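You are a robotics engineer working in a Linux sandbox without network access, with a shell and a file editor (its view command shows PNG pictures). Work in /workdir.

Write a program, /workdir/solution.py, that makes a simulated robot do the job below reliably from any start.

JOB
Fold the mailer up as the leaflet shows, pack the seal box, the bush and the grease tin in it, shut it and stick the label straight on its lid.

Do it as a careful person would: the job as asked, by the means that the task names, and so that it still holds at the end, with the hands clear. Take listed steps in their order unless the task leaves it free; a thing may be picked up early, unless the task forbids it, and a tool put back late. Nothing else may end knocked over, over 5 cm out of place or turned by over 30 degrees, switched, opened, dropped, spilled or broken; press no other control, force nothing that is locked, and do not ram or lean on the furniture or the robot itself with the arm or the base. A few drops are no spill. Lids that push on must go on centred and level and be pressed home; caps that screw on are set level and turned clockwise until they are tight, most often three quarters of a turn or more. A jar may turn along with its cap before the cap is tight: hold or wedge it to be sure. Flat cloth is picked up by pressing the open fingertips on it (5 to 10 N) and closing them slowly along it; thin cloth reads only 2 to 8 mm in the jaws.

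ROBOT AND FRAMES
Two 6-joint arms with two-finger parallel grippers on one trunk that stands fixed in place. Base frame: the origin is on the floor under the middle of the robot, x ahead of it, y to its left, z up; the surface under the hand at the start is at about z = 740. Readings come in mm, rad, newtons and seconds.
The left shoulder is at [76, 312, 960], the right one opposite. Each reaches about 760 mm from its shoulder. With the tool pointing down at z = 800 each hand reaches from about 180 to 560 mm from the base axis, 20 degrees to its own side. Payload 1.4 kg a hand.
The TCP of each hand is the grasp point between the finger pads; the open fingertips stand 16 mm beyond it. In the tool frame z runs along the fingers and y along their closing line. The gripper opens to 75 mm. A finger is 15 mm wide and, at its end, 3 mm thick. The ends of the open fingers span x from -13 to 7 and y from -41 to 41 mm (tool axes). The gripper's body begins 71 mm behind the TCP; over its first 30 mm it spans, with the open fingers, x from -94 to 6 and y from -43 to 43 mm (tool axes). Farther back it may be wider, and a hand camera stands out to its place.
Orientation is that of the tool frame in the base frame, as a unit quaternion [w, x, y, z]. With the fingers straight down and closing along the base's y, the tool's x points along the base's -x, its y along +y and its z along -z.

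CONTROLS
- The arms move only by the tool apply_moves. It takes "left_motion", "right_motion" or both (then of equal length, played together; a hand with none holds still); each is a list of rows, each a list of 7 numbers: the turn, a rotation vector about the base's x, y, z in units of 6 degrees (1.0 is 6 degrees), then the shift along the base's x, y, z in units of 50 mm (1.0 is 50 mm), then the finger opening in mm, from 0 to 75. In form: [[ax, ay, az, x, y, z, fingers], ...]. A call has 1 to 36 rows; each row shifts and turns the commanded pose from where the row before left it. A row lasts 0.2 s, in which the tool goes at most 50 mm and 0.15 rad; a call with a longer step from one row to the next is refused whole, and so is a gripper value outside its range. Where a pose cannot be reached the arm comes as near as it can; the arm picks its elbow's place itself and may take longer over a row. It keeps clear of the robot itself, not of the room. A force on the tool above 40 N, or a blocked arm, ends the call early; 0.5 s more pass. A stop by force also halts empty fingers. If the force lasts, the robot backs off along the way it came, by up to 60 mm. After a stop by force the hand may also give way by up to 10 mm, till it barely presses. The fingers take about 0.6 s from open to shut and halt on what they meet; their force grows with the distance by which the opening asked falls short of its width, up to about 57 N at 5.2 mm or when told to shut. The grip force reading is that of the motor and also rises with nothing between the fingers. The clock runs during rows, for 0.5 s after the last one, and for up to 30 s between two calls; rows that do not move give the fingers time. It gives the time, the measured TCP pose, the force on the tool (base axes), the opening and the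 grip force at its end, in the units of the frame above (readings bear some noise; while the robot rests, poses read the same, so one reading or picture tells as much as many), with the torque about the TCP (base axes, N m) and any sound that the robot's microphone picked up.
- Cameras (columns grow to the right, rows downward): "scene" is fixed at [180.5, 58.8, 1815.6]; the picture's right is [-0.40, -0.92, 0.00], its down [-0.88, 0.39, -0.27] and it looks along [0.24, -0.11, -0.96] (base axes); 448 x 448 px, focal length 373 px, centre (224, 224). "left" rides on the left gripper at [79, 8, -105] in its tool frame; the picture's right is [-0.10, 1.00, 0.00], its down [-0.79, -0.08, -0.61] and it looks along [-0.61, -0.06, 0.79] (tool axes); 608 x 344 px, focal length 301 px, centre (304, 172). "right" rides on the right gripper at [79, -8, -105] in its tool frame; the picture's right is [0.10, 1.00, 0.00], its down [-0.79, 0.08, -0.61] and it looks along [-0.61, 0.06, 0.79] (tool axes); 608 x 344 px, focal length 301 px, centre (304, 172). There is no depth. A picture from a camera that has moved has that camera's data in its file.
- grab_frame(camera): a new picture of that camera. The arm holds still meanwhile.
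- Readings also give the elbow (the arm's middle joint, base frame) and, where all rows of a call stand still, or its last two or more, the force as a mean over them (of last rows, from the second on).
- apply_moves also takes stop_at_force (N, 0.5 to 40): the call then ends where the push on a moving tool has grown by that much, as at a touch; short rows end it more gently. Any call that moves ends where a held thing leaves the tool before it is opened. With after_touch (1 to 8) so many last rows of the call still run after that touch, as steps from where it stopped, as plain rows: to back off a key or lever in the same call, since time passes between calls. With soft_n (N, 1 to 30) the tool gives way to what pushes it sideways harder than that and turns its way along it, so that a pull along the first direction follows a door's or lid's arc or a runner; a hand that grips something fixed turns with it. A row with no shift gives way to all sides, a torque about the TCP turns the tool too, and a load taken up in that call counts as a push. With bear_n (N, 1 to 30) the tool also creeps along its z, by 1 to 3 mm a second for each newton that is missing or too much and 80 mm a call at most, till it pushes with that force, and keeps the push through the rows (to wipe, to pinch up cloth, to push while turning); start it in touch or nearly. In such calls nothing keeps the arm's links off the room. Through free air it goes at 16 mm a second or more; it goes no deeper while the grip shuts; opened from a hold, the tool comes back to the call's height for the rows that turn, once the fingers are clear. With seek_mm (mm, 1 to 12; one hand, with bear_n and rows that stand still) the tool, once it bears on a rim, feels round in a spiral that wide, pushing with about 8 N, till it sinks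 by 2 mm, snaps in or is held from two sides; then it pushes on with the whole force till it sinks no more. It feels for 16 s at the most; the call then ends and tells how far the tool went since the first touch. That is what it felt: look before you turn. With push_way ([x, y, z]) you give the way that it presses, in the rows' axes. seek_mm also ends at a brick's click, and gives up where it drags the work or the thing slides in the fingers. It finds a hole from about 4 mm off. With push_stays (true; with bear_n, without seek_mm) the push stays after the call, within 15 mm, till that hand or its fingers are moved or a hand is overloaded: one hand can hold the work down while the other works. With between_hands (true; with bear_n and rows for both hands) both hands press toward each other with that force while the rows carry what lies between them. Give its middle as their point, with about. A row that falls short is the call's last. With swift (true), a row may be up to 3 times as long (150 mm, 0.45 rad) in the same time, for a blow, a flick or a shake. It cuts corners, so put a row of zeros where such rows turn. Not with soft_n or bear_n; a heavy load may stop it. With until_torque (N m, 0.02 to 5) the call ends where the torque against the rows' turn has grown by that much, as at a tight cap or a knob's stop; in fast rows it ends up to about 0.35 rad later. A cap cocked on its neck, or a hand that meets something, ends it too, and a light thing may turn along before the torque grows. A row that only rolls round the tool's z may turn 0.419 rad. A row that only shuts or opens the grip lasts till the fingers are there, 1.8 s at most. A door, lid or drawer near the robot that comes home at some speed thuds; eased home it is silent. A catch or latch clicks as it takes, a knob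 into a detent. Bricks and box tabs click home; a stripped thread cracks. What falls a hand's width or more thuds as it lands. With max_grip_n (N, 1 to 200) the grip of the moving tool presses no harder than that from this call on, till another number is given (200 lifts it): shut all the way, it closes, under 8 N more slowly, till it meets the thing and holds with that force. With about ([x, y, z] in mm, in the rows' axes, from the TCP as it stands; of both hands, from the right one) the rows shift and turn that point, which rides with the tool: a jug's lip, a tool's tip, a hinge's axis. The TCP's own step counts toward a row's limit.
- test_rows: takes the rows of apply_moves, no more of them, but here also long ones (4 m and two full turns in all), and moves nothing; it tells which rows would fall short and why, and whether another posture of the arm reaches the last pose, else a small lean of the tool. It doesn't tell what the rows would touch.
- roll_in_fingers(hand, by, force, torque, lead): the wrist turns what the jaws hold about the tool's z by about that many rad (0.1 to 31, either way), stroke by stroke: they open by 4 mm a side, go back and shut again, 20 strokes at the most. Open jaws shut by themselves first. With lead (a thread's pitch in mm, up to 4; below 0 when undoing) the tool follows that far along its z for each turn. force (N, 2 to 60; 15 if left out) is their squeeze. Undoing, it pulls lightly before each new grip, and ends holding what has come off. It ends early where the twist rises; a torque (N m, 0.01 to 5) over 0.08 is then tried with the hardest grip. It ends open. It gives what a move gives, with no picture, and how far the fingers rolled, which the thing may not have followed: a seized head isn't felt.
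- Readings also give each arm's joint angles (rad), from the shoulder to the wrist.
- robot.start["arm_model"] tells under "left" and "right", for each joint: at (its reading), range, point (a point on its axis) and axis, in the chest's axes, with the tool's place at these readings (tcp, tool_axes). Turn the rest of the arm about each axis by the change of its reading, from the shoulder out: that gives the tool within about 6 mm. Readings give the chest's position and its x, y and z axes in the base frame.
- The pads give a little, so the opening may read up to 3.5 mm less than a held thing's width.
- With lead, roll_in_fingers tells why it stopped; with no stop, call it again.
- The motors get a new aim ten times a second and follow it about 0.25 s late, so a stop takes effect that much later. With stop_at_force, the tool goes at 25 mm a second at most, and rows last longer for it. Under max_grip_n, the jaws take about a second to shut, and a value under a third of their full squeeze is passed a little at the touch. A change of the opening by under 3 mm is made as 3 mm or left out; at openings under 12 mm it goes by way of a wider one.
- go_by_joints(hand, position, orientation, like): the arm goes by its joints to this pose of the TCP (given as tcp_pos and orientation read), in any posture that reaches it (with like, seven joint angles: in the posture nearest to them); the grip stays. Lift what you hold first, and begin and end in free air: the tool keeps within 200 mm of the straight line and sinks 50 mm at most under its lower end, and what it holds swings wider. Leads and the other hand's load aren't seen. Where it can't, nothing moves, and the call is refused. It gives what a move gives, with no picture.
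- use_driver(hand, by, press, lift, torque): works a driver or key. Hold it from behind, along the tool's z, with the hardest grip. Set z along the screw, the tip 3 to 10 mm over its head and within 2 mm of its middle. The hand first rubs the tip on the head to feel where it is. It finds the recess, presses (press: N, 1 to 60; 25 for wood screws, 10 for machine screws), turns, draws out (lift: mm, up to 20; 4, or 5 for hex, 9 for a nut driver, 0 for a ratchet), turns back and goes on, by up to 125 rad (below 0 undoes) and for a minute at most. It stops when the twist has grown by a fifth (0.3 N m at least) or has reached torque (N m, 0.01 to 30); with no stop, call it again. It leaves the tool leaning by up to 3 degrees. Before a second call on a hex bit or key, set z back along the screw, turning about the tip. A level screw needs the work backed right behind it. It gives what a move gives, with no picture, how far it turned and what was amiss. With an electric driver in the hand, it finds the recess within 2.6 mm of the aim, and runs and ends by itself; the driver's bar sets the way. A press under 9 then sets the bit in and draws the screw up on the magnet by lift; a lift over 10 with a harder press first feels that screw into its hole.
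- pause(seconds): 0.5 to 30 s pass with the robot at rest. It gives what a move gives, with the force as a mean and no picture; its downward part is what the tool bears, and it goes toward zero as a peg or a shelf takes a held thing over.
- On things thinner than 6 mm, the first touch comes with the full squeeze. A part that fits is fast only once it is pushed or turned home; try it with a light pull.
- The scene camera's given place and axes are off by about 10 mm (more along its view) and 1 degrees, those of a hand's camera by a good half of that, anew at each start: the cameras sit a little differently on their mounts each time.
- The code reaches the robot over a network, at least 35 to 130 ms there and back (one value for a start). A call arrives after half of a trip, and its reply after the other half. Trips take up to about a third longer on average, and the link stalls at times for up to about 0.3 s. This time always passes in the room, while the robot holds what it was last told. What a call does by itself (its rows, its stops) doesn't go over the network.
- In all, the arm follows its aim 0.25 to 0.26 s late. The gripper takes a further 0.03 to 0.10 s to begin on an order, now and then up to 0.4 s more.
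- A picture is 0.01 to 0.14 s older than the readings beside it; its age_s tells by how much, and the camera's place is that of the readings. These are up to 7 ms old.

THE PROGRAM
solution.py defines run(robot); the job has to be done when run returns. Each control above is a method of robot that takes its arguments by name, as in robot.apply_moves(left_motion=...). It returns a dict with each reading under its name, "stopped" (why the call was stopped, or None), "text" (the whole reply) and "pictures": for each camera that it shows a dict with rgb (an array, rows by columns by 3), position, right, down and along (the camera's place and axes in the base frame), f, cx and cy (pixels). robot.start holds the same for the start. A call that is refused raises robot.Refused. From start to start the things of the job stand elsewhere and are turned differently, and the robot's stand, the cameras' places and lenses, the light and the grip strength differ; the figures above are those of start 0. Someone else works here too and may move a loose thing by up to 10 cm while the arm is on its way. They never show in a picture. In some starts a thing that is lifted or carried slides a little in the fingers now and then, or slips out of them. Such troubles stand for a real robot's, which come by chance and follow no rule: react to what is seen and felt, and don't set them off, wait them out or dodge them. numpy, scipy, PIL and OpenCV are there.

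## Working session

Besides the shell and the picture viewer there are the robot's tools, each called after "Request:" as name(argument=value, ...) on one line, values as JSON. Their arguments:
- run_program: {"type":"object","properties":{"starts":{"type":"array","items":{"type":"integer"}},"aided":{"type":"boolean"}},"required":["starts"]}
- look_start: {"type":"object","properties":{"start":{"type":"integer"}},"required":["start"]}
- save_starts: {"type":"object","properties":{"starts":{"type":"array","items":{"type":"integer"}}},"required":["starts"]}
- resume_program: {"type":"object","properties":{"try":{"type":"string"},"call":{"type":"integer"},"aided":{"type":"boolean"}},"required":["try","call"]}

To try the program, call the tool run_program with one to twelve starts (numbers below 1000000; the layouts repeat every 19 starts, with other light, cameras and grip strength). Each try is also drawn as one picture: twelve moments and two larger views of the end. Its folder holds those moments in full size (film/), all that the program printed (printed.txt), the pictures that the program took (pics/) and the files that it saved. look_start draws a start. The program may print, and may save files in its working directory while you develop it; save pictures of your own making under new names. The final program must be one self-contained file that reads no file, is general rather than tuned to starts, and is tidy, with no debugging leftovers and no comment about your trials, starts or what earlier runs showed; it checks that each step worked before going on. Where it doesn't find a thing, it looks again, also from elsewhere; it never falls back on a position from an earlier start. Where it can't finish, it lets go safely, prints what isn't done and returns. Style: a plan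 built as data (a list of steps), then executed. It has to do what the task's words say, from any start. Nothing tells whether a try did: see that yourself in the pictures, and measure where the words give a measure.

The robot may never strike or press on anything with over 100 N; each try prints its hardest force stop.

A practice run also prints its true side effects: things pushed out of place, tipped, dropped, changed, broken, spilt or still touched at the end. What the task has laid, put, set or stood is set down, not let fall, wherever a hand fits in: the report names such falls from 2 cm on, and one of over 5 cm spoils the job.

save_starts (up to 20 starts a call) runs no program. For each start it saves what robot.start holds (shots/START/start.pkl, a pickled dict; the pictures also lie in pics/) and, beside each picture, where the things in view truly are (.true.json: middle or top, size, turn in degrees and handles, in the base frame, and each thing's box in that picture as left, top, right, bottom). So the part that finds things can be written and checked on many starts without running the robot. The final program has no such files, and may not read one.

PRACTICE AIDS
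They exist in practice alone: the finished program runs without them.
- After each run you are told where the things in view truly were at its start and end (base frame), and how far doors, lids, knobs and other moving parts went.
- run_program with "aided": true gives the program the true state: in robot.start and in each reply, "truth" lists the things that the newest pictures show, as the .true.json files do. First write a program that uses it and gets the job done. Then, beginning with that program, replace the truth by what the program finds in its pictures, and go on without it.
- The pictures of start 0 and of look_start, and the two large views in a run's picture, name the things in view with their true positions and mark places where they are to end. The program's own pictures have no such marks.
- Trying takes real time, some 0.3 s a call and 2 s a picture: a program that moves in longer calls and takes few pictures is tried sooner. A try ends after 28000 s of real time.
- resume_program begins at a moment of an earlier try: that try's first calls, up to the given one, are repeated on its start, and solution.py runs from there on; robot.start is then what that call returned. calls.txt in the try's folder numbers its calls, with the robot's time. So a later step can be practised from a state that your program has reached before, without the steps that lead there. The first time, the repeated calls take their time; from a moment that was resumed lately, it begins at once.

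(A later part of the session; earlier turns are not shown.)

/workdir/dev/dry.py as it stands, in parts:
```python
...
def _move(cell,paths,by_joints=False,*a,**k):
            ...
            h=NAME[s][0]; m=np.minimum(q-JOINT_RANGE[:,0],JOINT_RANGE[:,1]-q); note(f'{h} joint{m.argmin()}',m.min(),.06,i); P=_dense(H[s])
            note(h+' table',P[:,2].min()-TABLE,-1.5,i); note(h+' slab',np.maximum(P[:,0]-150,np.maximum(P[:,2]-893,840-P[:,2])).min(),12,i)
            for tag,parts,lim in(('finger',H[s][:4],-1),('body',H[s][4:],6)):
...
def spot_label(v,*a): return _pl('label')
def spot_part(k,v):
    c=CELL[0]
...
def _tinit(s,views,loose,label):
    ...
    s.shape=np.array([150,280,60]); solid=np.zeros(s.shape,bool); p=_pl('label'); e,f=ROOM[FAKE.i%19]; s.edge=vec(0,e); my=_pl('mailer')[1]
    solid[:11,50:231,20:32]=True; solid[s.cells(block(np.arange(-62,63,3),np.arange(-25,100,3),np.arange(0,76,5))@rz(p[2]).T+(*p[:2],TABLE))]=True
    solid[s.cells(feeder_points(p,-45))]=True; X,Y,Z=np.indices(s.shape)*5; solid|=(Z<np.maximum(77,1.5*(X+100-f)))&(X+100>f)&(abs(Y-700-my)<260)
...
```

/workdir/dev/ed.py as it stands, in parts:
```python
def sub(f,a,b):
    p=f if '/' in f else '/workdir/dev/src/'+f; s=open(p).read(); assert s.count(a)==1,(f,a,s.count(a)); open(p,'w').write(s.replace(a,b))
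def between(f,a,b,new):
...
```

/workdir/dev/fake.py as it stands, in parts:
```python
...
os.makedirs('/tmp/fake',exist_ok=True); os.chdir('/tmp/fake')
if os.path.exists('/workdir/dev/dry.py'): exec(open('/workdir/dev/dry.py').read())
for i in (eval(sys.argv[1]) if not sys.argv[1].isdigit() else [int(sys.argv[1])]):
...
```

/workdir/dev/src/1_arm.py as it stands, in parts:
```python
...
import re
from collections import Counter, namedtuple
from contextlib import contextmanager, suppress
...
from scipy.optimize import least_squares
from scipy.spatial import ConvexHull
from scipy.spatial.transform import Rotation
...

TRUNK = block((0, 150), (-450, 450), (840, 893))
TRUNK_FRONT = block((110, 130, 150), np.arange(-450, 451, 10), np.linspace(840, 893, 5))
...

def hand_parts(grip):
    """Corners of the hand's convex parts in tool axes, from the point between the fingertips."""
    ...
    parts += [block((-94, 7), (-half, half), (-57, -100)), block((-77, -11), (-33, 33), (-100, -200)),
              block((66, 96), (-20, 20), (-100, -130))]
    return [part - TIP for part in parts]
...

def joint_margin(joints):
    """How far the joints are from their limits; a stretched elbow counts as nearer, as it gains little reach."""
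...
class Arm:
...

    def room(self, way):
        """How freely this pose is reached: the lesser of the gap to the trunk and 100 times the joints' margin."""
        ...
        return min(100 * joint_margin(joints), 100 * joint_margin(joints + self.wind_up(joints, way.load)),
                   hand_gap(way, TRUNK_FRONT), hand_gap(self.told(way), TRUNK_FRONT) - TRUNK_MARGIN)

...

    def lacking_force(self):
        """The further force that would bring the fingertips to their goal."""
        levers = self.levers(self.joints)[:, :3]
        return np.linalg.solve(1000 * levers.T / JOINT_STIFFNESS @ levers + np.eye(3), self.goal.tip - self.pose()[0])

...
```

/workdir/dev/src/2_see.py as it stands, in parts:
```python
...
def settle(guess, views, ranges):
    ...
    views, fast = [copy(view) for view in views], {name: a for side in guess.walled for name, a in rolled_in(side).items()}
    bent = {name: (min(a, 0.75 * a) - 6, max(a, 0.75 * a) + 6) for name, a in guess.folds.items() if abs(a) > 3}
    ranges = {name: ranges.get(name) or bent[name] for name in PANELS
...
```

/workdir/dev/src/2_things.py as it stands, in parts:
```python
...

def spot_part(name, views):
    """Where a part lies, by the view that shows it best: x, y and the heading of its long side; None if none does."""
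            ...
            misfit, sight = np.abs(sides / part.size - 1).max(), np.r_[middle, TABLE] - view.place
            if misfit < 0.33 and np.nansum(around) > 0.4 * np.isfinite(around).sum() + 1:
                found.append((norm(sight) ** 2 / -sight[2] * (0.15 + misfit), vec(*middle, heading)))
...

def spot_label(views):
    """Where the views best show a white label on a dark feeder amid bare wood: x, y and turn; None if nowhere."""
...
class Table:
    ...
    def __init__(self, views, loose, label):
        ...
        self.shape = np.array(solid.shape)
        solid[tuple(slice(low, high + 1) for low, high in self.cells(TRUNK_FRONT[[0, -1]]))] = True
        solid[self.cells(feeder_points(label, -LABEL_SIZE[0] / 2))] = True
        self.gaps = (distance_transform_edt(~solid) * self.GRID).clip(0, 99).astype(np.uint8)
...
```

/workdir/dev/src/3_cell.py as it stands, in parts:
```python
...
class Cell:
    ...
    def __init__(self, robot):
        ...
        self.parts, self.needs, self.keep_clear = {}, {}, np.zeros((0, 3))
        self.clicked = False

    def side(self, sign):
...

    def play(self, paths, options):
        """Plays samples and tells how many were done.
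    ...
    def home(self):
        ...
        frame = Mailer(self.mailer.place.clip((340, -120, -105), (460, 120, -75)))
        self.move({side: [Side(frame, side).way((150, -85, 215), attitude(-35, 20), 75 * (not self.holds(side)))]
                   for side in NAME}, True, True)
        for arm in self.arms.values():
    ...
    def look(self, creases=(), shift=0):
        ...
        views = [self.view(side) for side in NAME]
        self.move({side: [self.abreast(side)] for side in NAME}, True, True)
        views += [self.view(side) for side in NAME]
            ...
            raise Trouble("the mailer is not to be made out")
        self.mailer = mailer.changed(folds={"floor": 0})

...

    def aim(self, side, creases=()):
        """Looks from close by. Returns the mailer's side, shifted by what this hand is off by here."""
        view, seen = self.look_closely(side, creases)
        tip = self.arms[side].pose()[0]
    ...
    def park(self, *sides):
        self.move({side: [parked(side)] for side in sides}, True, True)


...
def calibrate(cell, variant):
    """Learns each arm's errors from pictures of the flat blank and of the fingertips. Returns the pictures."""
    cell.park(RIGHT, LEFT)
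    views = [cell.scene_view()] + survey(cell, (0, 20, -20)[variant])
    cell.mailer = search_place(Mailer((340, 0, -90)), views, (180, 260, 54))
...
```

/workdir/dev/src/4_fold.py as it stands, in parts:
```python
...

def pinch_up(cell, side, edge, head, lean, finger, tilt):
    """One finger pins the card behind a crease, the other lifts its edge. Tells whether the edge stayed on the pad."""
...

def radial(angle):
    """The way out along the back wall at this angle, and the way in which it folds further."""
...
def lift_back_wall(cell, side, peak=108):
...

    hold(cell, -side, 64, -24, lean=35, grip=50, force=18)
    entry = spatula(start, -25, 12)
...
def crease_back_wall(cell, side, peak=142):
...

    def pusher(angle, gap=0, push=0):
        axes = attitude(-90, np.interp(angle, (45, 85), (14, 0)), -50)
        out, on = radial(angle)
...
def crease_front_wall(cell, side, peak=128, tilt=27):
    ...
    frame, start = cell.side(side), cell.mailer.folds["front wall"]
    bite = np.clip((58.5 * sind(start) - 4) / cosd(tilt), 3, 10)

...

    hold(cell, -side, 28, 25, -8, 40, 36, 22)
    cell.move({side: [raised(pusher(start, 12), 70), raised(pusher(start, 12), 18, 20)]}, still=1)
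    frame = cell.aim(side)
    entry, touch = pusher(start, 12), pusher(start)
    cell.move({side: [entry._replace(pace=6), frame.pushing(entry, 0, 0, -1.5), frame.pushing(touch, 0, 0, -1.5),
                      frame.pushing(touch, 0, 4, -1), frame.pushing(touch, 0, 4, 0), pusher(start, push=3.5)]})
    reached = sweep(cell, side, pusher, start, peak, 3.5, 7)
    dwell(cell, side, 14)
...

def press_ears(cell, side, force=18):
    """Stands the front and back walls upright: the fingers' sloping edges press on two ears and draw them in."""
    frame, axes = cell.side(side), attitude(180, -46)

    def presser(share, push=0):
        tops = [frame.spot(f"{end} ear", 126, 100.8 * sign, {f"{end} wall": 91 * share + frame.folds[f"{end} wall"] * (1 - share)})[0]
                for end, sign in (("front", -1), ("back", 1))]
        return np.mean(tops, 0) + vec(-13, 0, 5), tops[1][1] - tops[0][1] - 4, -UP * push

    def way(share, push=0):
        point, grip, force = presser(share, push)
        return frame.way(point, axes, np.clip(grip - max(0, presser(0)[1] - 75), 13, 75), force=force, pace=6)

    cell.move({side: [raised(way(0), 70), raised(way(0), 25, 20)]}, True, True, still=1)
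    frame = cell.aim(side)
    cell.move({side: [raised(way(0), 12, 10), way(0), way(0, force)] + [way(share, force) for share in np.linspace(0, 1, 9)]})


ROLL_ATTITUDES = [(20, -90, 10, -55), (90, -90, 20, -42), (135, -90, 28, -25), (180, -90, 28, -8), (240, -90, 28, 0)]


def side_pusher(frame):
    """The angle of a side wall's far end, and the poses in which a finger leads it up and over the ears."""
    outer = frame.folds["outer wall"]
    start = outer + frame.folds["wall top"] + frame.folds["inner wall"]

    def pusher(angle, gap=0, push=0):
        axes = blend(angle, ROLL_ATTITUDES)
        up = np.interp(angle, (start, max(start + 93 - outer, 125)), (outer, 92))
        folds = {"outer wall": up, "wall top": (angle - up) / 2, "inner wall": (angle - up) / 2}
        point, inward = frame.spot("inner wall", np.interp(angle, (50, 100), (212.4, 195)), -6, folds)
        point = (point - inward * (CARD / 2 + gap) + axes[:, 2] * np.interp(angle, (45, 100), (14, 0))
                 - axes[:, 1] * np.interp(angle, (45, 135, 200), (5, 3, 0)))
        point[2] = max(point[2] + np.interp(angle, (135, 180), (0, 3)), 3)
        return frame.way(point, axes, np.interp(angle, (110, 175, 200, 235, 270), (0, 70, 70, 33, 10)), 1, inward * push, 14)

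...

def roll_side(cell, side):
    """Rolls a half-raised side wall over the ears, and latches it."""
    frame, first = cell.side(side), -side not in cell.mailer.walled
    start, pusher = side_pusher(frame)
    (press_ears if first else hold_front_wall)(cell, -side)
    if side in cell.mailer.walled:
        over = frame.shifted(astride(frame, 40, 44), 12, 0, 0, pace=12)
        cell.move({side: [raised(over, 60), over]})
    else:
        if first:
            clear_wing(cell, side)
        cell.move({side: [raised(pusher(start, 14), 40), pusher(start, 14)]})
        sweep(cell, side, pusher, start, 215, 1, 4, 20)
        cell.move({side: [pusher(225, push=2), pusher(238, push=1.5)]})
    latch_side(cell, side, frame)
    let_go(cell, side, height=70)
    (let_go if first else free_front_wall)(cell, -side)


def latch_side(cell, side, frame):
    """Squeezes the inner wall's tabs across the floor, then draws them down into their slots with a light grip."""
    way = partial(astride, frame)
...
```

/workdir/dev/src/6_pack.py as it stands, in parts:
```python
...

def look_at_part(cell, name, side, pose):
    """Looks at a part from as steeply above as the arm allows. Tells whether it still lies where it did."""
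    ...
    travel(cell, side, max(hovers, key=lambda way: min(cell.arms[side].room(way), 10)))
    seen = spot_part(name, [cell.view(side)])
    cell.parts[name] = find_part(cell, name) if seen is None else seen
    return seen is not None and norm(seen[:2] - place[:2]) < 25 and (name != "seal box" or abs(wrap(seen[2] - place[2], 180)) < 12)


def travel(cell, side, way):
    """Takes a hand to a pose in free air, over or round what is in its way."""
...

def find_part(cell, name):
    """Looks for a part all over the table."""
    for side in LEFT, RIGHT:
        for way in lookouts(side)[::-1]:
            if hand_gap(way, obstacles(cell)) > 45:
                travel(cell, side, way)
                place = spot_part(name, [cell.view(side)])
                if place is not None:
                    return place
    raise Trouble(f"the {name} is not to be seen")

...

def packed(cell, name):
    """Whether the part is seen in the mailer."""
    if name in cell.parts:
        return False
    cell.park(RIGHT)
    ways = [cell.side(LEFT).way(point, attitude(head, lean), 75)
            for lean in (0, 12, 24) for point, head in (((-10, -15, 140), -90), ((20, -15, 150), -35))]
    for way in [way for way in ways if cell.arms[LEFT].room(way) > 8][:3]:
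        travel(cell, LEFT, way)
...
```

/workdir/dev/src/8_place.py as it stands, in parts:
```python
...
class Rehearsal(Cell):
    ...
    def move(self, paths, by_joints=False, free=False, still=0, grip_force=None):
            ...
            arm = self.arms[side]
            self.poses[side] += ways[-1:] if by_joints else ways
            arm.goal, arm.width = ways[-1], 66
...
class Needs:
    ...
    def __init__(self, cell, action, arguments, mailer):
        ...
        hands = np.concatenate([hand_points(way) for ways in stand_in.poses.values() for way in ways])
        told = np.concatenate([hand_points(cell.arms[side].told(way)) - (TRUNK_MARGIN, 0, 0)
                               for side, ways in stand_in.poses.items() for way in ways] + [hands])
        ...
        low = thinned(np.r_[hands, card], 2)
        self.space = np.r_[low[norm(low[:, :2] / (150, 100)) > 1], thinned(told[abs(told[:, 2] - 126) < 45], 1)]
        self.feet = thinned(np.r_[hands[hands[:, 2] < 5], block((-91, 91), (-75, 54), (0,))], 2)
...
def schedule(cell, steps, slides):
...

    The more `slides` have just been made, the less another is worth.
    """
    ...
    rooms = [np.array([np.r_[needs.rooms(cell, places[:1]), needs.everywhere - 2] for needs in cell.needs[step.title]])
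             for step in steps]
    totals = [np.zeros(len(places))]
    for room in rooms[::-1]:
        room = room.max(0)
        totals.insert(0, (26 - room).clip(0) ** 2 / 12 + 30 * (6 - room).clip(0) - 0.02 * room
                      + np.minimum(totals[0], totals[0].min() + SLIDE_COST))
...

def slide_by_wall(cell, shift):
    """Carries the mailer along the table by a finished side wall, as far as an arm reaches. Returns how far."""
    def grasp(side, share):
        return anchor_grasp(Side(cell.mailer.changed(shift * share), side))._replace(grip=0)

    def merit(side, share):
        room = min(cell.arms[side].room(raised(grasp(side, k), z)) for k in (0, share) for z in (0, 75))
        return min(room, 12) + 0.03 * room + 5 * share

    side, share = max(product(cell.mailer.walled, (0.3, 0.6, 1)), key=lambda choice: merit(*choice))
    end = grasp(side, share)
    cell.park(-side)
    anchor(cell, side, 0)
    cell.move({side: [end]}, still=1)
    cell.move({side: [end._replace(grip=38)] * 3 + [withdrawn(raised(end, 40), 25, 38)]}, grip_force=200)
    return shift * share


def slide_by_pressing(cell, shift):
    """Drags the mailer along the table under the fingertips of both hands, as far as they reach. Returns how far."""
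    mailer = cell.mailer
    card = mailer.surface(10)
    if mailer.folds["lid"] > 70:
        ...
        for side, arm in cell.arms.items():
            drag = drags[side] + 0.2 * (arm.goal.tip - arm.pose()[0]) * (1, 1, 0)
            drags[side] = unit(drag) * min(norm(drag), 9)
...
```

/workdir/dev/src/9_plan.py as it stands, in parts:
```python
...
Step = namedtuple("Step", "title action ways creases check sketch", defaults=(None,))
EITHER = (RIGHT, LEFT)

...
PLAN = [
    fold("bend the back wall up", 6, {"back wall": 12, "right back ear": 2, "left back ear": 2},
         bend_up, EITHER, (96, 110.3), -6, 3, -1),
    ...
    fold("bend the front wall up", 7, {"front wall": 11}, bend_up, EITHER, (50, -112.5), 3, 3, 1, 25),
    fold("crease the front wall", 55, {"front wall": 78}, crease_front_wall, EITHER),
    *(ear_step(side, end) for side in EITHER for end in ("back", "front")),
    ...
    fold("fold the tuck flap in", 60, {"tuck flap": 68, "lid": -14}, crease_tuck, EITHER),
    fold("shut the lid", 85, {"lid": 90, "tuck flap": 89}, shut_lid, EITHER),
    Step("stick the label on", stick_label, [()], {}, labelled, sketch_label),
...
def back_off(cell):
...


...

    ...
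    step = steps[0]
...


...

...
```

View /workdir/tmp/a.png

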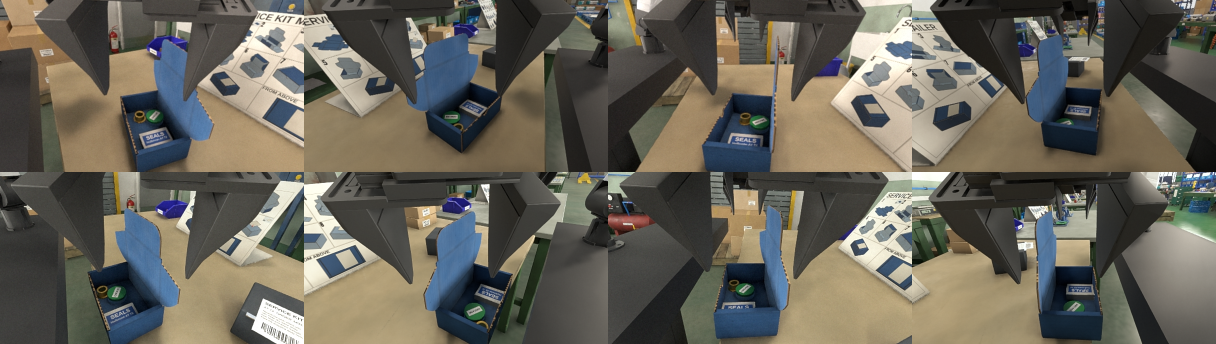

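```bash
cd /workdir; cp -r dev/src dev/src_079; cat > tmp/e1.py <<'EOF'
exec(open('/workdir/dev/ed.py').read())
A='1_arm.py'
between(A,'TRUNK = block(','def hand_parts','''TRUNK = block((0, 155), (-400, 400), (797, 848))
# The boxes round the trunk's shelf and the arms' columns that the robot keeps its hands out of.
TRUNK_ZONES = vec([(0, -405, 787), (164, 405, 858)], [(0, 235, 850), (128, 365, 1020)], [(0, -365, 850), (128, -235, 1020)])
LINK_RADIUS = 36


''')
sub(A,"block((66, 96), (-20, 20), (-100, -130))","block((70, 104), (-21, 21), (-102, -136))")
sub(A,"def joint_margin(joints):",'''def trunk_gap(way):
    points = hand_points(way)[:, None]
    return np.maximum(TRUNK_ZONES[:, 0] - points, points - TRUNK_ZONES[:, 1]).max(-1).min()


def joint_margin(joints):''')
sub(A,"""                   hand_gap(way, TRUNK_FRONT), hand_gap(self.told(way), TRUNK_FRONT) - TRUNK_MARGIN)""",
"""                   trunk_gap(way) + 6, trunk_gap(self.told(way)))""")
sub(A,"    def room(self, way):",'''    def links(self, joints):
        """The middles of balls that fill the forearm and the wrist with its motor."""
        _, _, points, directions = self.chain(joints)
        return np.r_[np.linspace(points[2], points[3], 7)[2:], np.linspace(points[3], points[4], 3)[1:],
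                     points[4] + np.outer((30, 60), directions[4])]

    def room(self, way):''')
sub(A,"from scipy.spatial import ConvexHull","from scipy.sparse.csgraph import shortest_path\nfrom scipy.spatial import ConvexHull")

T='2_things.py'
sub(T,"        solid[tuple(slice(low, high + 1) for low, high in self.cells(TRUNK_FRONT[[0, -1]]))] = True\n",
"        for zone in TRUNK_ZONES:\n            solid[tuple(slice(low, high + 1) for low, high in self.cells(zone))] = True\n")
sub(T,"def spot_label(views):",'''def area_inside(name, mailer, view):
    """How many square mm of a part's top the view shows within the open mailer."""
    part, (warm, yellow) = PARTS[name], chroma(view)
    pale = (abs(warm) < 0.2) & (abs(yellow + 0.07) < 0.18) & (view.rgb.min(2) > 60)
    mask = (pale if name == "seal box" else part.colour(warm, yellow)) & (view.blueness[1] == 0)
    points = block(np.arange(-78, 79, 2), np.arange(-48, 49, 2), (CARD + part.height,)) @ mailer.axes.T + mailer.origin
    points = points[mailer.depth(view.place, unit(points - view.place)) > norm(points - view.place)]
    return 4 * np.nansum(sample(opened(mask, 2), view.project(points), 0))


def spot_label(views):''')

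C='3_cell.py'
sub(C,"        self.clicked = False\n","        self.clicked, self.views, self.failures = False, [], []\n")
sub(C,"    def play(self, paths, options):",'''    def travel(self, goals, still=0):
        """Takes the hands to poses in free air, over or round what is in their way."""
        self.move({side: route(self, side, goals) if self.table else [goals[side]] for side in goals}, True, True, still)

    def play(self, paths, options):''')
sub(C,"""        self.move({side: [Side(frame, side).way((150, -85, 215), attitude(-35, 20), 75 * (not self.holds(side)))]
                   for side in NAME}, True, True)""","""        self.travel({side: Side(frame, side).way((150, -85, 215), attitude(-35, 20), 75 * (not self.holds(side)))
                     for side in NAME})""")
sub(C,"self.move({side: [self.abreast(side)] for side in NAME}, True, True)","self.travel({side: self.abreast(side) for side in NAME})")
sub(C,"""        self.mailer = mailer.changed(folds={"floor": 0})""","""        self.mailer, self.views = mailer.changed(folds={"floor": 0}), views""")
sub(C,"self.move({side: [parked(side)] for side in sides}, True, True)\n",'''self.travel({side: parked(side) for side in sides})


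def route(cell, side, goals):
    """The waypoints by which an arm gets to its goal soonest while it keeps off everything."""
    arm, start, end = cell.arms[side], cell.arms[side].goal, goals[side]
    points = np.r_[obstacles(cell), hand_points(goals.get(-side, cell.arms[-side].goal))]
    frame = cell.side(side)

    def clearance(joints, grip):
        way, links = Way(*arm.pose(joints), grip), arm.links(joints)
        cloud, (tcp, axes) = hand_points(way), arm.chain(joints)[:2]
        return min(hand_gap(way, points), cell.table.gap(cloud), cloud[:, 2].min() - TABLE,
                   min(norm(links[:, None] - points).min(), cell.table.gap(links)) - LINK_RADIUS + 8,
                   4 * trunk_gap(Way(tcp + axes @ TIP, axes, 75)), 24)

    def risk(a, b):
        count = 2 + int(np.abs(joints[a] - joints[b]) @ (20, 20, 20, 12, 10, 6) * 0.7)
        gaps = vec(*(clearance(joints[a] + (joints[b] - joints[a]) * k, stops[a].grip + (stops[b].grip - stops[a].grip) * k)
                     for k in np.linspace(0, 1, count + 1)))
        return ((min(gaps[0] if a == 0 else 24, gaps[-1] if b == 1 else 24) - 2 - gaps).clip(0) ** 2).sum() / 40

    detours = [frame.way(point, attitude(head, 25), 0) for point, head in (((215, -35, 135), -90), ((190, -90, 240), -35))]
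    for way in start, end:
        detours += [raised(way, 60), raised(way, 150), withdrawn(way, 70), frame.shifted(way, 80, -20, 30), frame.shifted(way, 0, -60, 30)]
    stops = [start, end] + [way._replace(grip=min(start.grip, end.grip), pace=end.pace) for way in detours if arm.room(way) > 4]
    joints = np.array([arm.aim] + [arm.joints_for(way.tip, way.axes) for way in stops[1:]])
    costs, judged = norm(joints[:, None] - joints) + 0.1, set()
    while True:
        before, legs = shortest_path(costs, indices=0, return_predecessors=True)[1], [(1, 1)]
        while legs[0][0]:
            legs.insert(0, (before[legs[0][0]], legs[0][0]))
        unjudged = set(legs[:-1]) - judged
        if not unjudged:
            return [stops[b] for _, b in legs[:-1]]
        for leg in unjudged:
            costs[leg] += risk(*leg)
        judged |= unjudged
''')

F='4_fold.py'
between(F,'def pinch_up(','def radial(','''def bend_up(cell, side, edge, head, finger, tilt):
    """One finger pins the card behind a crease while the other, pressed on its edge, lifts that."""
    head += 3 * finger * wrap(len(cell.failures), 3).round()
    arm, frame, axes = cell.arms[side], cell.side(side), attitude(head, 3, 2.5 * finger)
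    out, pinch = axes[:, 1] * finger, abs(edge[1]) - 61
    middle = vec(*edge, 2.4) + out * (3.5 - 37.5)
    cell.move({side: [raised(frame.way(middle, axes, 75), 60), raised(frame.way(middle, axes, 75), 24, 20)]}, still=1)
    frame = cell.aim(side)
    press = frame.way(middle, axes, 75, force=-25 * UP)
    press = press._replace(load=np.r_[press.load[:3], np.cross(frame.turn @ -out * 0.018, press.load[:3])])
    cell.move({side: landing(press)[1:]}, still=1, grip_force=15)
    cell.move({side: [press._replace(grip=pinch)]})
    pin = middle + UP - out * 35
    ways = [frame.way(pin, attitude(head, 3, -angle * finger), arm.width, -finger, -25 * UP, 9 if angle else 0.8)
            for angle in np.linspace(0, tilt, 5)]
    cell.move({side: [way._replace(grip=pinch) for way in ways]}, still=5)
    loose, clear = ways[-1]._replace(grip=75), frame.way(pin + 14 * UP, attitude(head, 3, -0.8 * tilt * finger), 75, -finger, pace=15)
    cell.move({side: [loose] * 3 + [raised(loose, 0, 9), clear, raised(clear, 60)]}, grip_force=200)


''')
sub(F,"head += 3 * finger * wrap(len(cell.failures), 3).round()","head += finger * (0, 3, -3)[len(cell.failures) % 3]")
sub(F,"/ cosd(tilt), 3, 10)","/ cosd(tilt), 3, 12)")
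sub(F,"hold(cell, -side, 28, 25, -8, 40, 36, 22)","hold(cell, -side, 28, 25, -8, 40, 36, 19)")
sub(F,"hold(cell, -side, 64, -24, lean=35, grip=50, force=18)","hold(cell, -side, 64, -22, lean=35, grip=40, force=18)")
between(F,"    entry, touch = pusher(start, 12), pusher(start)","    reached = sweep(cell, side, pusher, start, peak, 3.5","""    cell.move({side: [pusher(start, 12)._replace(pace=6), pusher(start)._replace(pace=6), pusher(start, push=3.5)]})
""")
between(F,'def press_ears(','ROLL_ATTITUDES =','''def press_ears(cell, side, force=18):
    """Stands the front and back walls upright: the fingers' sloping edges press on two ears and draw them in.

    Both cameras then watch the walls while the hand rolls toward the one that lags.
    """
    arm, frame, walls = cell.arms[side], cell.side(side), ["front wall", "back wall"]

    def presser(angles, push=0):
        starts = [frame.folds[wall] for wall in walls]
        first, now = (np.array([frame.spot(wall.replace("wall", "ear"), 126, 100.8 * sign, {wall: angle})[0]
                                for wall, sign, angle in zip(walls, (-1, 1), pair)]) for pair in (starts, angles))
        grip = now[1, 1] - now[0, 1] - max(4, first[1, 1] - first[0, 1] - 75)
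        roll = np.degrees(np.arctan2(now[1, 2] - now[0, 2], now[1, 1] - now[0, 1] + 6))
        return frame.way(now.mean(0) + (-13, 0, 5), rx(roll) @ attitude(180, -46), max(grip, 13), force=-UP * push, pace=6)

    above = presser([frame.folds[wall] for wall in walls])
    cell.travel({side: raised(above, 70)})
    cell.move({side: [raised(above, 25, 20)]}, free=True, still=1)
    frame = cell.aim(side, walls)
    start, told = vec(*(frame.folds[wall] for wall in walls)), vec(86, 86)
    cell.move({side: [raised(presser(start), 8, 6)]}, free=True)
    cell.move({side: [presser(start)] + [presser(angles, force) for angles in np.linspace(start, told, 8)]})
    if arm.goal.tip[2] - arm.pose()[0][2] > 18:
        raise Trouble("the fingers have missed the ears")
    mailer = cell.mailer.changed(folds=zip(walls, told))
    for _ in range(5):
        mailer = refine(mailer, [cell.view(hand) for hand in NAME], walls + ["lid"] + [n for n in PANELS if "ear" in n], (12, 6, 3))
        seen = vec(*(mailer.folds[wall] for wall in walls))
        if seen.min() > 88.5:
            break
        told += np.clip(90.5 - 0.3 * np.ptp(seen) - seen, -5, 6)
        cell.move({side: [presser(told, force)]}, still=1)


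''')
between(F,'def side_pusher(','    def pusher(angle, gap=0, push=0):\n        axes = blend(angle, ROLL','''def side_pusher(frame, curled=False):
    """The angle of a side wall's far end, and the poses in which a finger leads it up and over the ears."""
    outer = frame.folds["outer wall"]
    start = outer if curled else outer + frame.folds["wall top"] + frame.folds["inner wall"]

''')
between(F,'def roll_side(','    latch_side(cell, side, frame)\n    let_go','''def roll_side(cell, side):
    """Rolls a side wall, half raised or sprung back from an earlier try, over the ears, and latches it."""
    frame, first = cell.side(side), -side not in cell.mailer.walled
    curled = frame.folds["wall top"] + frame.folds["inner wall"] > 60
    start, pusher = side_pusher(frame, curled)
    (press_ears if first else hold_front_wall)(cell, -side)
    if side in cell.mailer.walled:
        over = frame.shifted(astride(frame, 40, 44), 12, 0, 0, pace=12)
        cell.move({side: [raised(over, 60), over]})
    else:
        if first:
            clear_wing(cell, side)
        if curled:
            over, start = frame.way((40, -6, 74), attitude(-90, 28, -28), 70, 1, pace=10), 180
            cell.move({side: [frame.shifted(over, 42, 0, 50), frame.shifted(over, 42, 0, 6), over]})
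        else:
            cell.move({side: [raised(pusher(start, 14), 40), pusher(start, 14)]})
        sweep(cell, side, pusher, start, 215, 1, 4, 20)
        cell.move({side: [pusher(225, push=2), pusher(238, push=1.5)]})
    cell.mailer = cell.mailer.changed(folds={f"{NAME[side]} {name}": angle for name, angle in UNLATCHED.items()})
''')
sub(F,"(240, -90, 28, 0)]\n","(240, -90, 28, 0)]\nUNLATCHED = {\"outer wall\": 52, \"wall top\": 41, \"inner wall\": 68}\n")

L='5_lid.py'
sub(L,"cell.move({side: [above]}, True, True)","cell.travel({side: above})")
sub(L,"cell.move({side: [withdrawn(grasp(start), 60, 50)]}, True, True)","cell.travel({side: withdrawn(grasp(start), 60, 50)})")
sub(L,"cell.move({side: [withdrawn(entry, 30)]}, True, True)","cell.travel({side: withdrawn(entry, 30)})")
sub(L,"def anchor_grasp(frame):\n    return frame.way((87, -16, 44), attitude(-90, 50), 38, pace=15)","def anchor_grasp(frame, lean):\n    return frame.way((87, -16, 44), attitude(-90, lean), 38, pace=15)")
sub(L,"def anchor(cell, side, force=16):","def anchor(cell, side, force=16, lean=50):")
sub(L,"grasp = anchor_grasp(frame)","grasp = anchor_grasp(frame, lean)")
between(L,"    leave = anchor(cell, -side)\n    cell.move({side: [withdrawn(way(frame.folds[\"lid\"]",None,'''    if frame.folds["lid"] > 72:
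        cell.travel({side: raised(presser(76, 62, 0), 30)})
    else:
        leave = anchor(cell, -side)
        cell.travel({side: withdrawn(way(frame.folds["lid"], start, gap=18), 45)}, still=1)
        frame = cell.aim(side, ["lid", "tuck flap"])
        lid, start = frame.folds["lid"], frame.folds["tuck flap"]
        cell.move({side: [way(lid, start, gap=12)]})
        follow(cell, side, [way(np.interp(tuck, (start, 100, bend), (lid, lid + 12, upright + 5)), tuck,
                                push=1 + 0.06 * (min(tuck, 110) - start)) for tuck in np.linspace(start + 8, bend, 7)], 3, 25)
        cell.move({side: [way(upright + 5, bend)]})
        cell.move({-side: leave}, grip_force=200)
        follow(cell, side, [way(lid, bend) for lid in (18, 30, 42, 52, 60, 65, 68, 68)], 3, 25)
        cell.move({side: [presser(69, 44, 2.5, 22), presser(72, 62, 3)]}, grip_force=200)
    cell.move({side: [presser(80, 62, 4), presser(91, 62, 6), presser(92, 62, 12)]}, still=15)
    let_go(cell, side)
''')

P='6_pack.py'
between(P,"def travel(","def find_part(","")
import re
for f in P,'7_label.py':
    p='/workdir/dev/src/'+f; s=open(p).read()
    s=re.sub(r"travel\(cell, (\w+), (.*)\)\n",r"cell.travel({\1: \2}, still=1)\n",s); open(p,'w').write(s)
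between(P,"def packed(",None,'''def packed(cell, name):
    """Whether the part is seen in the mailer. If it has got lost on its way there, it is looked for."""
    if sum(area_inside(name, cell.mailer, view) for view in cell.views) > 0.35 * np.prod(PARTS[name].size):
        cell.parts.pop(name, None)
    elif name not in cell.parts:
        cell.parts[name] = find_part(cell, name)
    return name not in cell.parts
''')
sub('7_label.py',"    for side in LEFT, RIGHT:\n        cell.travel({side: parked(side)}, still=1)\n","    cell.park(RIGHT, LEFT)\n")
sub('9_plan.py',"travel(cell, side, raised(grasp._replace(grip=0), 40))","cell.travel({side: raised(grasp._replace(grip=0), 40)})")
sub('9_plan.py',"""            with suppress(Trouble):
                cell.move({side: [loose] * 3 + [max(retreats, key=lambda way: min(arm.room(way), 8))]},
                          grip_force=None if cell.holds(side) else 200)
""","""            for ways in [loose] * 4, [max(retreats, key=lambda way: min(arm.room(way), 8))]:
                with suppress(Trouble):
                    cell.move({side: ways}, grip_force=None if cell.holds(side) else 200)
""")

S='8_place.py'
sub(S,"    def aim(self, side, creases=()):\n        return self.side(side)\n",'''    def travel(self, goals, still=0):
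        self.move({side: [way] for side, way in goals.items()})

    def aim(self, side, creases=()):
        return self.side(side)

    def watch(self, mailer, creases):
        return mailer.changed(folds=dict.fromkeys(creases, 90))
''')
sub(S,"self.poses[side] += ways[-1:] if by_joints else ways","self.poses[side] += ways")
sub(F,'''mailer = refine(mailer, [cell.view(hand) for hand in NAME], walls + ["lid"] + [n for n in PANELS if "ear" in n], (12, 6, 3))''',
'''mailer = cell.watch(mailer, walls + ["lid"] + [name for name in PANELS if name.endswith("ear")])''')
sub(C,"    def aim(self, side, creases=()):",'''    def watch(self, mailer, creases):
        """This guess at the mailer as both cameras show it from where they are."""
        return refine(mailer, [self.view(side) for side in NAME], creases, (12, 6, 3))

    def aim(self, side, creases=()):''')
sub(S,"hand_points(cell.arms[side].told(way)) - (TRUNK_MARGIN, 0, 0)","hand_points(cell.arms[side].told(way))")
sub(S,"thinned(told[abs(told[:, 2] - 126) < 45], 1)]","thinned(told[(told[:, 2] > 36) & (told[:, 1] < -90)], 1)]")
between(S,"def slide_by_wall(","def slide_by_pressing(",'''def slide_by_wall(cell, shift):
    """Carries the mailer along the table by a finished side wall, as far as an arm reaches. Returns how far."""
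    def grasp(side, lean, share):
        return anchor_grasp(Side(cell.mailer.changed(shift * share), side), lean)._replace(grip=0)

    def merit(side, lean, share):
        room = min(cell.arms[side].room(cell.side(side).shifted(grasp(side, lean, k), 0, -20 * up, 55 * up))
                   for k in (0, share) for up in (0, 0.5, 1))
        return min(room, 12) + 0.03 * room + 5 * share + 0.1 * lean

    side, lean, share = max(product(cell.mailer.walled, (50, 36, 22), (0.3, 0.6, 1)), key=lambda choice: merit(*choice))
    if merit(side, lean, share) < 10:
        return slide_by_pressing(cell, shift)
    end = grasp(side, lean, share)
    cell.park(-side)
    anchor(cell, side, 0, lean)
    cell.move({side: [end]}, still=1)
    cell.move({side: [end._replace(grip=38)] * 3 + [withdrawn(raised(end, 40), 25, 38)]}, grip_force=200)
    return shift * share


''')
sub(S,"""             for step in steps]
    totals""","""             for step in steps]
    for arguments, place in cell.failures:
        room, near = rooms[0][steps[0].ways.index(arguments)], norm((places - place) * (1, 1, 4)) < 35
        room[near] = room[near].clip(max=25) - 7
    totals""")
sub(S,"The more `slides` have just been made, the less another is worth.","The more `slides` have just been made, the less another is worth; so is a way that has failed near that place.")
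N='9_plan.py'
between(N,"def attempt(","def run(",'''def attempt(cell, steps):
    """Does the first of these steps and tells whether it has worked. If not, the way and place are noted."""
    step, arguments = steps[0], steps[0].ways[0]
    with recovering(cell, step.title):
        arguments = make_room(cell, steps)
        step.action(cell, *arguments)
    place = cell.mailer.place
    for _ in range(3):
        with recovering(cell, step.title):
            cell.look(step.creases)
            if step.check(cell):
                return True
            cell.failures.append((arguments, place))
            return False
    raise Trouble(f"it is not to be seen how the try to {step.title} went")


def carry_out(cell, plan, done):
    """Goes through the plan, adding to `done`. A step that fails is tried again, after those before it if need be."""
    failures = defaultdict(list)
    while len(done) < len(plan):
        step = plan[len(done)]
        cell.failures = failures[step.title]
        if attempt(cell, plan[len(done):]):
            done.append(step)
        elif len(cell.failures) == MOST_TRIES:
            raise Trouble(f"{MOST_TRIES} tries to {step.title} have failed")
        elif done and set(list(done[-1].creases)[:1]) & set(step.creases) and not done[-1].check(cell):
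            done.pop()


''')
sub(A,"from collections import Counter, namedtuple","from collections import defaultdict, namedtuple")
sub(N,"EITHER = (RIGHT, LEFT)","EITHER, MOST_TRIES = (RIGHT, LEFT), 6")
between(N,'    fold("bend the back wall up"','    fold("crease the front wall"','''    fold("bend the front wall up", 15, {"front wall": 17}, bend_up, EITHER, (50, -112.5), 3, 1, 33),
    fold("bend the back wall up", 6, {"back wall": 12, "right back ear": 2, "left back ear": 2},
         bend_up, EITHER, (96, 110.3), -6, -1, 35),
    fold("lift the back wall", 32, {"back wall": 40, "right lid wing": 5, "left lid wing": 5}, lift_back_wall, EITHER[::-1]),
    fold("crease the back wall", 55, {"back wall": 78}, crease_back_wall, EITHER[::-1]),
''')
sub(N,'fold("shut the lid", 85,','fold("shut the lid", 80,')
sub('2_see.py',"    bent = {name:",'''    fast.update({f"{name} lid wing": 90 for name in NAME.values() if guess.folds["lid"] > 72})
    bent = {name:''')
sub('/workdir/dev/x9.py',"cell.move({side: [cell.abreast(side)] for side in NAME}, True, True)","cell.travel({side: cell.abreast(side) for side in NAME})")
sub('/workdir/dev/dry.py',"note(h+' slab',np.maximum(P[:,0]-150,np.maximum(P[:,2]-893,840-P[:,2])).min(),12,i)","note(h+' slab',trunk_gap(Way(t,R,g)),2,i)")
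sub('/workdir/dev/dry.py',"    solid[:11,50:231,20:32]=True; solid[s.cells(block","    for zone in TRUNK_ZONES: solid[tuple(slice(low, high + 1) for low, high in s.cells(zone))] = True\n    solid[s.cells(block")
open('/workdir/dev/dry.py','a').write("def area_inside(*a): return 9999\nCell.watch=Rehearsal.watch\n")
EOF
python3 tmp/e1.py && sed -i 's/^                px,ok=contents(m,v,p.height.*$/                r.append(int(area_inside(k,m,v))); continue/' dev/pk.py && python3 dev/pk.py 074_start16 074_start1 074_start0 074_start10 074_start17 | cut -c1-100 | awk 'NR%2==1'; grep -n "True, True" dev/src/*.py
```

```text
start16 461     [[132, 8, 0, 0], [0, 0, 0, 0], [0, 0, 0, 0]] [79, 76, 72, 72]
start16 504 sg  [[2868, 2792, 1840, 2320], [976, 672, 960, 404], [0, 0, 0, 0]] [79, 74, 73, 70]
_start1 524     [[28, 244, 0, 0], [0, 0, 0, 0], [0, 0, 0, 0]] [85, 74, 77, 68]
_start1 569 sg  [[2136, 3204, 1460, 2780], [1032, 1184, 972, 748], [0, 0, 0, 0]] [77, 77, 72, 74]
_start1 617 sgb [[1668, 2668, 768, 2988], [1332, 1320, 1048, 1184], [548, 88, 400, 64]] [76, 81, 61,
_start1 639 sgb [[1720, 2672, 1280, 2604], [992, 1228, 832, 864], [596, 100, 424, 0]] [83, 84, 73, 7
_start0 448     [[212, 156, 0, 0], [0, 0, 0, 0], [0, 0, 0, 0]] [79, 75, 74, 69]
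_start0 489 s   [[2300, 1980, 1128, 1872], [0, 0, 0, 0], [0, 0, 0, 0]] [78, 75, 72, 70]
_start0 543 sg  [[2772, 2388, 1580, 1964], [688, 644, 332, 404], [0, 0, 0, 0]] [78, 75, 72, 72]
_start0 599 sgb [[2776, 2300, 2116, 2340], [744, 472, 532, 136], [412, 368, 540, 116]] [77, 65, 81, 
start10 526     [[0, 160, 0, 0], [0, 0, 0, 0], [0, 0, 0, 0]] [76, 75, 70, 72]
start10 550     [[0, 248, 0, 0], [0, 0, 0, 0], [0, 0, 0, 0]] [76, 75, 72, 72]
start17 533     [[80, 164, 0, 0], [0, 0, 0, 0], [0, 0, 0, 0]] [78, 77, 73, 70]
start17 576 sg  [[3020, 2668, 1948, 2120], [1160, 416, 1120, 516], [0, 0, 0, 0]] [75, 76, 72, 72]
start17 631 sgb [[2940, 2300, 2212, 2116], [1368, 388, 1244, 204], [824, 248, 724, 88]] [85, 62, 81,
dev/src/3_cell.py:73:        self.move({side: route(self, side, goals) if self.table else [goals[side]] for side in goals}, True, True, still)
dev/src/3_cell.py:289:            cell.move({side: [way]}, True, True, still=1)
dev/src/3_cell.py:321:        cell.move({RIGHT: [right], LEFT: [left]}, True, True, still=1)
dev/src/8_place.py:177:    cell.move({side: [raised(path[0], 60)] for side, path in paths.items()}, True, True)
```

```bash
cd /workdir; cat > tmp/e2.py <<'EOF'
exec(open('/workdir/dev/ed.py').read())
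sub('6_pack.py',"0.35 * np.prod(PARTS[name].size)","0.45 * PARTS[name].width ** 2")
sub('8_place.py',"cell.move({side: [raised(path[0], 60)] for side, path in paths.items()}, True, True)","cell.travel({side: raised(path[0], 60) for side, path in paths.items()})")
N='9_plan.py'
sub(N,'''    fold("bend the front wall up", 15, {"front wall": 17}, bend_up, EITHER, (50, -112.5), 3, 1, 33),
    fold("bend the back wall up", 6, {"back wall": 12, "right back ear": 2, "left back ear": 2},
         bend_up, EITHER, (96, 110.3), -6, -1, 35),
''','''    fold("bend the front wall up", 5, {"front wall": 13}, bend_up, EITHER, *FRONT_EDGE, 33),
    fold("bend the front wall further", 15, {"front wall": 19}, bend_up, EITHER, *FRONT_EDGE, 33),
    fold("bend the back wall up", 6, {"back wall": 12, "right back ear": 2, "left back ear": 2},
         bend_up, EITHER, *BACK_EDGE, 35),
''')
sub(N,"        if attempt(cell, plan[len(done):]):","        if step.creases and step.check(cell) or attempt(cell, plan[len(done):]):")
F='4_fold.py'
sub(F,"def bend_up(","# Where an edge of the blank is pinched, the hand's heading there, and which finger is the outer one.\nFRONT_EDGE, BACK_EDGE = ((50, -112.5), 3, 1), ((96, 110.3), -6, -1)\n\n\ndef bend_up(")
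sub(F,"""    bite = np.clip((58.5""","""    if start < 9:
        return bend_up(cell, side, *FRONT_EDGE, 25)
    bite = np.clip((58.5""")
EOF
python3 tmp/e2.py; cat > tmp/t.py <<'EOF'
import sys; sys.argv=sys.argv[:1]
exec(open('/workdir/dev/tv.py').read())
S=[]
for n in range(510,543):
    try: v,m,T=load('074_start10',n)
    except IndexError: continue
    print(n,spot_part('seal box',[v]),T.get('seal box',{}).get('centre'),T.get('seal box',{}).get('tilt'),m.place)
EOF
python3 tmp/t.py; dev/mk.sh dev/x9.py; time OMP_NUM_THREADS=1 FAST=1 dev/dryall.sh 0 6
```

```text
513 [609.5 441.9  57.8] [616.0, 418.0, 748.0] 0 [433.4  26.8 -86.8]
521 None [610.0, 417.0, 748.0] 0 [433.4  26.8 -86.8]
522 None [610.0, 417.0, 748.0] 0 [433.4  26.8 -86.8]
524 None [610.0, 417.0, 748.0] 0 [433.4  26.8 -86.8]
525 None [610.0, 417.0, 748.0] 0 [433.4  26.8 -86.8]
526 None [610.0, 417.0, 748.0] 0 [433.1  26.8 -87. ]
529 None [610.0, 417.0, 748.0] 0 [433.1  26.8 -87. ]
531 None [610.0, 417.0, 748.0] 0 [433.1  26.8 -87. ]
533 [830.7 -58.3 176.5] [610.0, 417.0, 748.0] 0 [433.1  26.8 -87. ]
536 None [610.0, 417.0, 748.0] 0 [433.1  26.8 -87. ]
537 None [610.0, 417.0, 748.0] 0 [433.1  26.8 -87. ]
539 None [610.0, 417.0, 748.0] 0 [433.1  26.8 -87. ]
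540 None [610.0, 417.0, 748.0] 0 [433.1  26.8 -87. ]
541 None [610.0, 417.0, 748.0] 0 [433.1  26.8 -87. ]
542 None [610.0, 417.0, 748.0] 0 [ 424.7  -90.2 -106.8]
0 slides 7 aside 3 == call 378 t=713 pack the seal box FAILED rooms 11 11 21 28 31 31 28 36 34 30 31 46 27 66 89 89 88 95 91 86
   raised in ['press_ears:1473', 'roll_side:1545', 'attempt:2332', 'attempt:2532', 'carry_out:2350', 'run:2363']
roll the right inner wall in: the fingers have missed the ears
   raised in ['move_aside:1835', 'move_aside:2539', 'pack:1860', 'attempt:2332', 'attempt:2532', 'carry_out:2350']
pack the seal box: there is no room to take the seal box
   raised in ['move_aside:1835', 'move_aside:2539', 'pack:1860', 'attempt:2332', 'attempt:2532', 'carry_out:2350']
pack the seal box: there is no room to take the seal box
6 slides 7 aside 3 == call 388 t=741 pack the seal box FAILED rooms 28 29 36 27 32 36 31 32 44 29 34 65 26 46 95 95 95 95 95 94
   raised in ['press_ears:1473', 'roll_side:1545', 'attempt:2332', 'attempt:2532', 'carry_out:2350', 'run:2363']
roll the right inner wall in: the fingers have missed the ears
   raised in ['move_aside:1835', 'move_aside:2539', 'pack:1860', 'attempt:2332', 'attempt:2532', 'carry_out:2350']
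pack the seal box: there is no room to take the seal box
   raised in ['move_aside:1835', 'move_aside:2539', 'pack:1860', 'attempt:2332', 'attempt:2532', 'carry_out:2350']
pack the seal box: there is no room to take the seal box
real	0m34.946s
user	1m3.836s
sys	0m4.634s
```

```bash
cd /workdir; cat > tmp/e2.py <<'EOF'
exec(open('/workdir/dev/ed.py').read())
sub('6_pack.py',"""                if place is not None:
                    return place
    raise""","""                if place is not None and cell.table.gap(vec((*place[:2], TABLE + 10))) > 10:
                    return place
    raise""")
sub('6_pack.py',"    cell.parts[name] = find_part(cell, name) if seen is None else seen\n","    if seen is not None and cell.table.gap(vec((*seen[:2], TABLE + 10))) < 10:\n        seen = None\n    cell.parts[name] = find_part(cell, name) if seen is None else seen\n")
between('6_pack.py',"    seen = spot_part(name, [cell.view(side)])","    cell.parts[name] = find_part","    seen = sight_part(cell, name, side)\n")
sub('6_pack.py',"""                place = spot_part(name, [cell.view(side)])
                if place is not None and cell.table.gap(vec((*place[:2], TABLE + 10))) > 10:""","""                place = sight_part(cell, name, side)
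                if place is not None:""")
sub('6_pack.py',"def look_at_part(",'''def sight_part(cell, name, side):
    """Where this hand's camera sees a part lying on the table; None if it does not."""
    return spot_part(name, [cell.view(side)], lambda middle: cell.table.gap(vec((*middle, TABLE))) > 10)


def look_at_part(''')
sub('2_things.py',"def spot_part(name, views):","def spot_part(name, views, possible=lambda middle: True):")
sub('2_things.py',"if misfit < 0.33 and np.nansum(around) > 0.4 * np.isfinite(around).sum() + 1:","if misfit < 0.33 and np.nansum(around) > 0.4 * np.isfinite(around).sum() + 1 and possible(middle):")
sub('4_fold.py',"    if arm.goal.tip[2] - arm.pose()[0][2] > 18:","    if arm.shortfall()[2] > 18:")
sub('1_arm.py',"    def lacking_force(self):","    def shortfall(self):\n        return self.goal.tip - self.pose()[0]\n\n    def lacking_force(self):")
sub('1_arm.py',"+ np.eye(3), self.goal.tip - self.pose()[0])","+ np.eye(3), self.shortfall())")
sub('8_place.py',"(arm.goal.tip - arm.pose()[0])","arm.shortfall()")
open('/workdir/dev/dry.py','a').write("_sf=Arm.shortfall\nArm.shortfall=lambda a:_sf(a)*(norm(a.goal.load[:3])<15)\n")
sub('/workdir/dev/x9.py',"cell.clicked=True;","cell.clicked=True; cell.views=[0];")
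EOF
python3 tmp/e2.py;  dev/mk.sh dev/x9.py; time OMP_NUM_THREADS=1 FAST=1 dev/dryall.sh 0 6 3 8 11 13 14 17
```

```text
0 slides 0 aside 0 == call 49 t=67 ready rooms 
Traceback (most recent call last):
  File "/workdir/dev/fake.py", line 32, in <module>
    FAKE=Fake(i); print('--',i); run(FAKE)
                                 ~~~^^^^^^
  File "solution.py", line 2474, in run
  File "solution.py", line 2558, in run
6 slides 0 aside 0 == call 49 t=61 ready rooms 
Traceback (most recent call last):
  File "/workdir/dev/fake.py", line 32, in <module>
    FAKE=Fake(i); print('--',i); run(FAKE)
                                 ~~~^^^^^^
  File "solution.py", line 2474, in run
  File "solution.py", line 2558, in run
3 slides 0 aside 0 == call 49 t=64 ready rooms 
Traceback (most recent call last):
  File "/workdir/dev/fake.py", line 32, in <module>
    FAKE=Fake(i); print('--',i); run(FAKE)
                                 ~~~^^^^^^
  File "solution.py", line 2474, in run
  File "solution.py", line 2558, in run
8 slides 0 aside 0 == call 49 t=64 ready rooms 
Traceback (most recent call last):
  File "/workdir/dev/fake.py", line 32, in <module>
    FAKE=Fake(i); print('--',i); run(FAKE)
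                                 ~~~^^^^^^
  File "solution.py", line 2474, in run
  File "solution.py", line 2558, in run
11 slides 0 aside 0 == call 49 t=62 ready rooms 
Traceback (most recent call last):
  File "/workdir/dev/fake.py", line 32, in <module>
    FAKE=Fake(i); print('--',i); run(FAKE)
                                 ~~~^^^^^^
  File "solution.py", line 2474, in run
  File "solution.py", line 2558, in run
13 slides 0 aside 0 == call 49 t=60 ready rooms 
Traceback (most recent call last):
  File "/workdir/dev/fake.py", line 32, in <module>
    FAKE=Fake(i); print('--',i); run(FAKE)
                                 ~~~^^^^^^
  File "solution.py", line 2474, in run
  File "solution.py", line 2558, in run
14 slides 0 aside 0 == call 49 t=63 ready rooms 
Traceback (most recent call last):
  File "/workdir/dev/fake.py", line 32, in <module>
    FAKE=Fake(i); print('--',i); run(FAKE)
                                 ~~~^^^^^^
  File "solution.py", line 2474, in run
  File "solution.py", line 2558, in run
17 slides 0 aside 0 == call 49 t=63 ready rooms 
Traceback (most recent call last):
  File "/workdir/dev/fake.py", line 32, in <module>
    FAKE=Fake(i); print('--',i); run(FAKE)
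                                 ~~~^^^^^^
  File "solution.py", line 2474, in run
  File "solution.py", line 2558, in run
real	0m58.688s
user	1m37.298s
sys	0m16.710s
```

```bash
cd /workdir; tail -8 tmp/dry/0.txt | cut -c1-200
```

```text
  File "solution.py", line 2543, in make_room
  File "solution.py", line 2236, in make_room
  File "solution.py", line 2547, in move_aside
  File "solution.py", line 1841, in move_aside
  File "solution.py", line 1805, in pick
  File "solution.py", line 1766, in look_at_part
  File "solution.py", line 1757, in sight_part
TypeError: spot_part() takes 2 positional arguments but 3 were given
```

```bash
cd /workdir; sed -i 's/^def spot_part(k,v):/def spot_part(k,v,*a):/' dev/dry.py; time OMP_NUM_THREADS=1 FAST=1 N=4 dev/dryall.sh 0 6 3 8 11 13 14 17
```

```text
0 slides 6 aside 3 == call 533 t=1015 stick the label on ok rooms 6 7 21 29 31 26 29 37 39 27 36 48 31 67 89 95 70 31 51 38 38 35
6 slides 6 aside 4 == call 542 t=1038 stick the label on ok rooms 29 28 34 34 30 31 28 31 41 24 26 59 19 41 95 79 82 26 41 30 23 38
3 slides 7 aside 3 == call 544 t=1024 stick the label on ok rooms 26 26 26 22 32 36 38 34 42 27 24 28 20 60 95 94 80 21 46 30 33 31
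8 slides 9 aside 3 == call 565 t=1067 stick the label on ok rooms 25 24 26 28 28 26 14 21 25 21 16 31 19 31 51 51 51 16 48 31 31 35
11 slides 5 aside 3 == call 521 t=1007 stick the label on ok rooms 16 21 31 22 22 36 45 33 46 31 23 59 21 66 95 95 78 21 53 36 15 23
13 slides 7 aside 3 == call 544 t=1029 stick the label on ok rooms -4 -4 1 6 16 28 31 36 28 25 21 34 19 59 72 75 75 31 40 30 21 39
14 slides 4 aside 3 == call 509 t=984 stick the label on ok rooms 26 27 59 25 51 36 38 25 36 21 38 45 35 66 92 95 73 25 53 36 17 24
17 slides 6 aside 3 == call 533 t=1017 stick the label on ok rooms -4 -4 21 16 17 31 31 43 42 24 25 38 36 66 75 70 70 17 53 34 29 26
real	2m55.874s
user	5m19.741s
sys	0m18.215s
```

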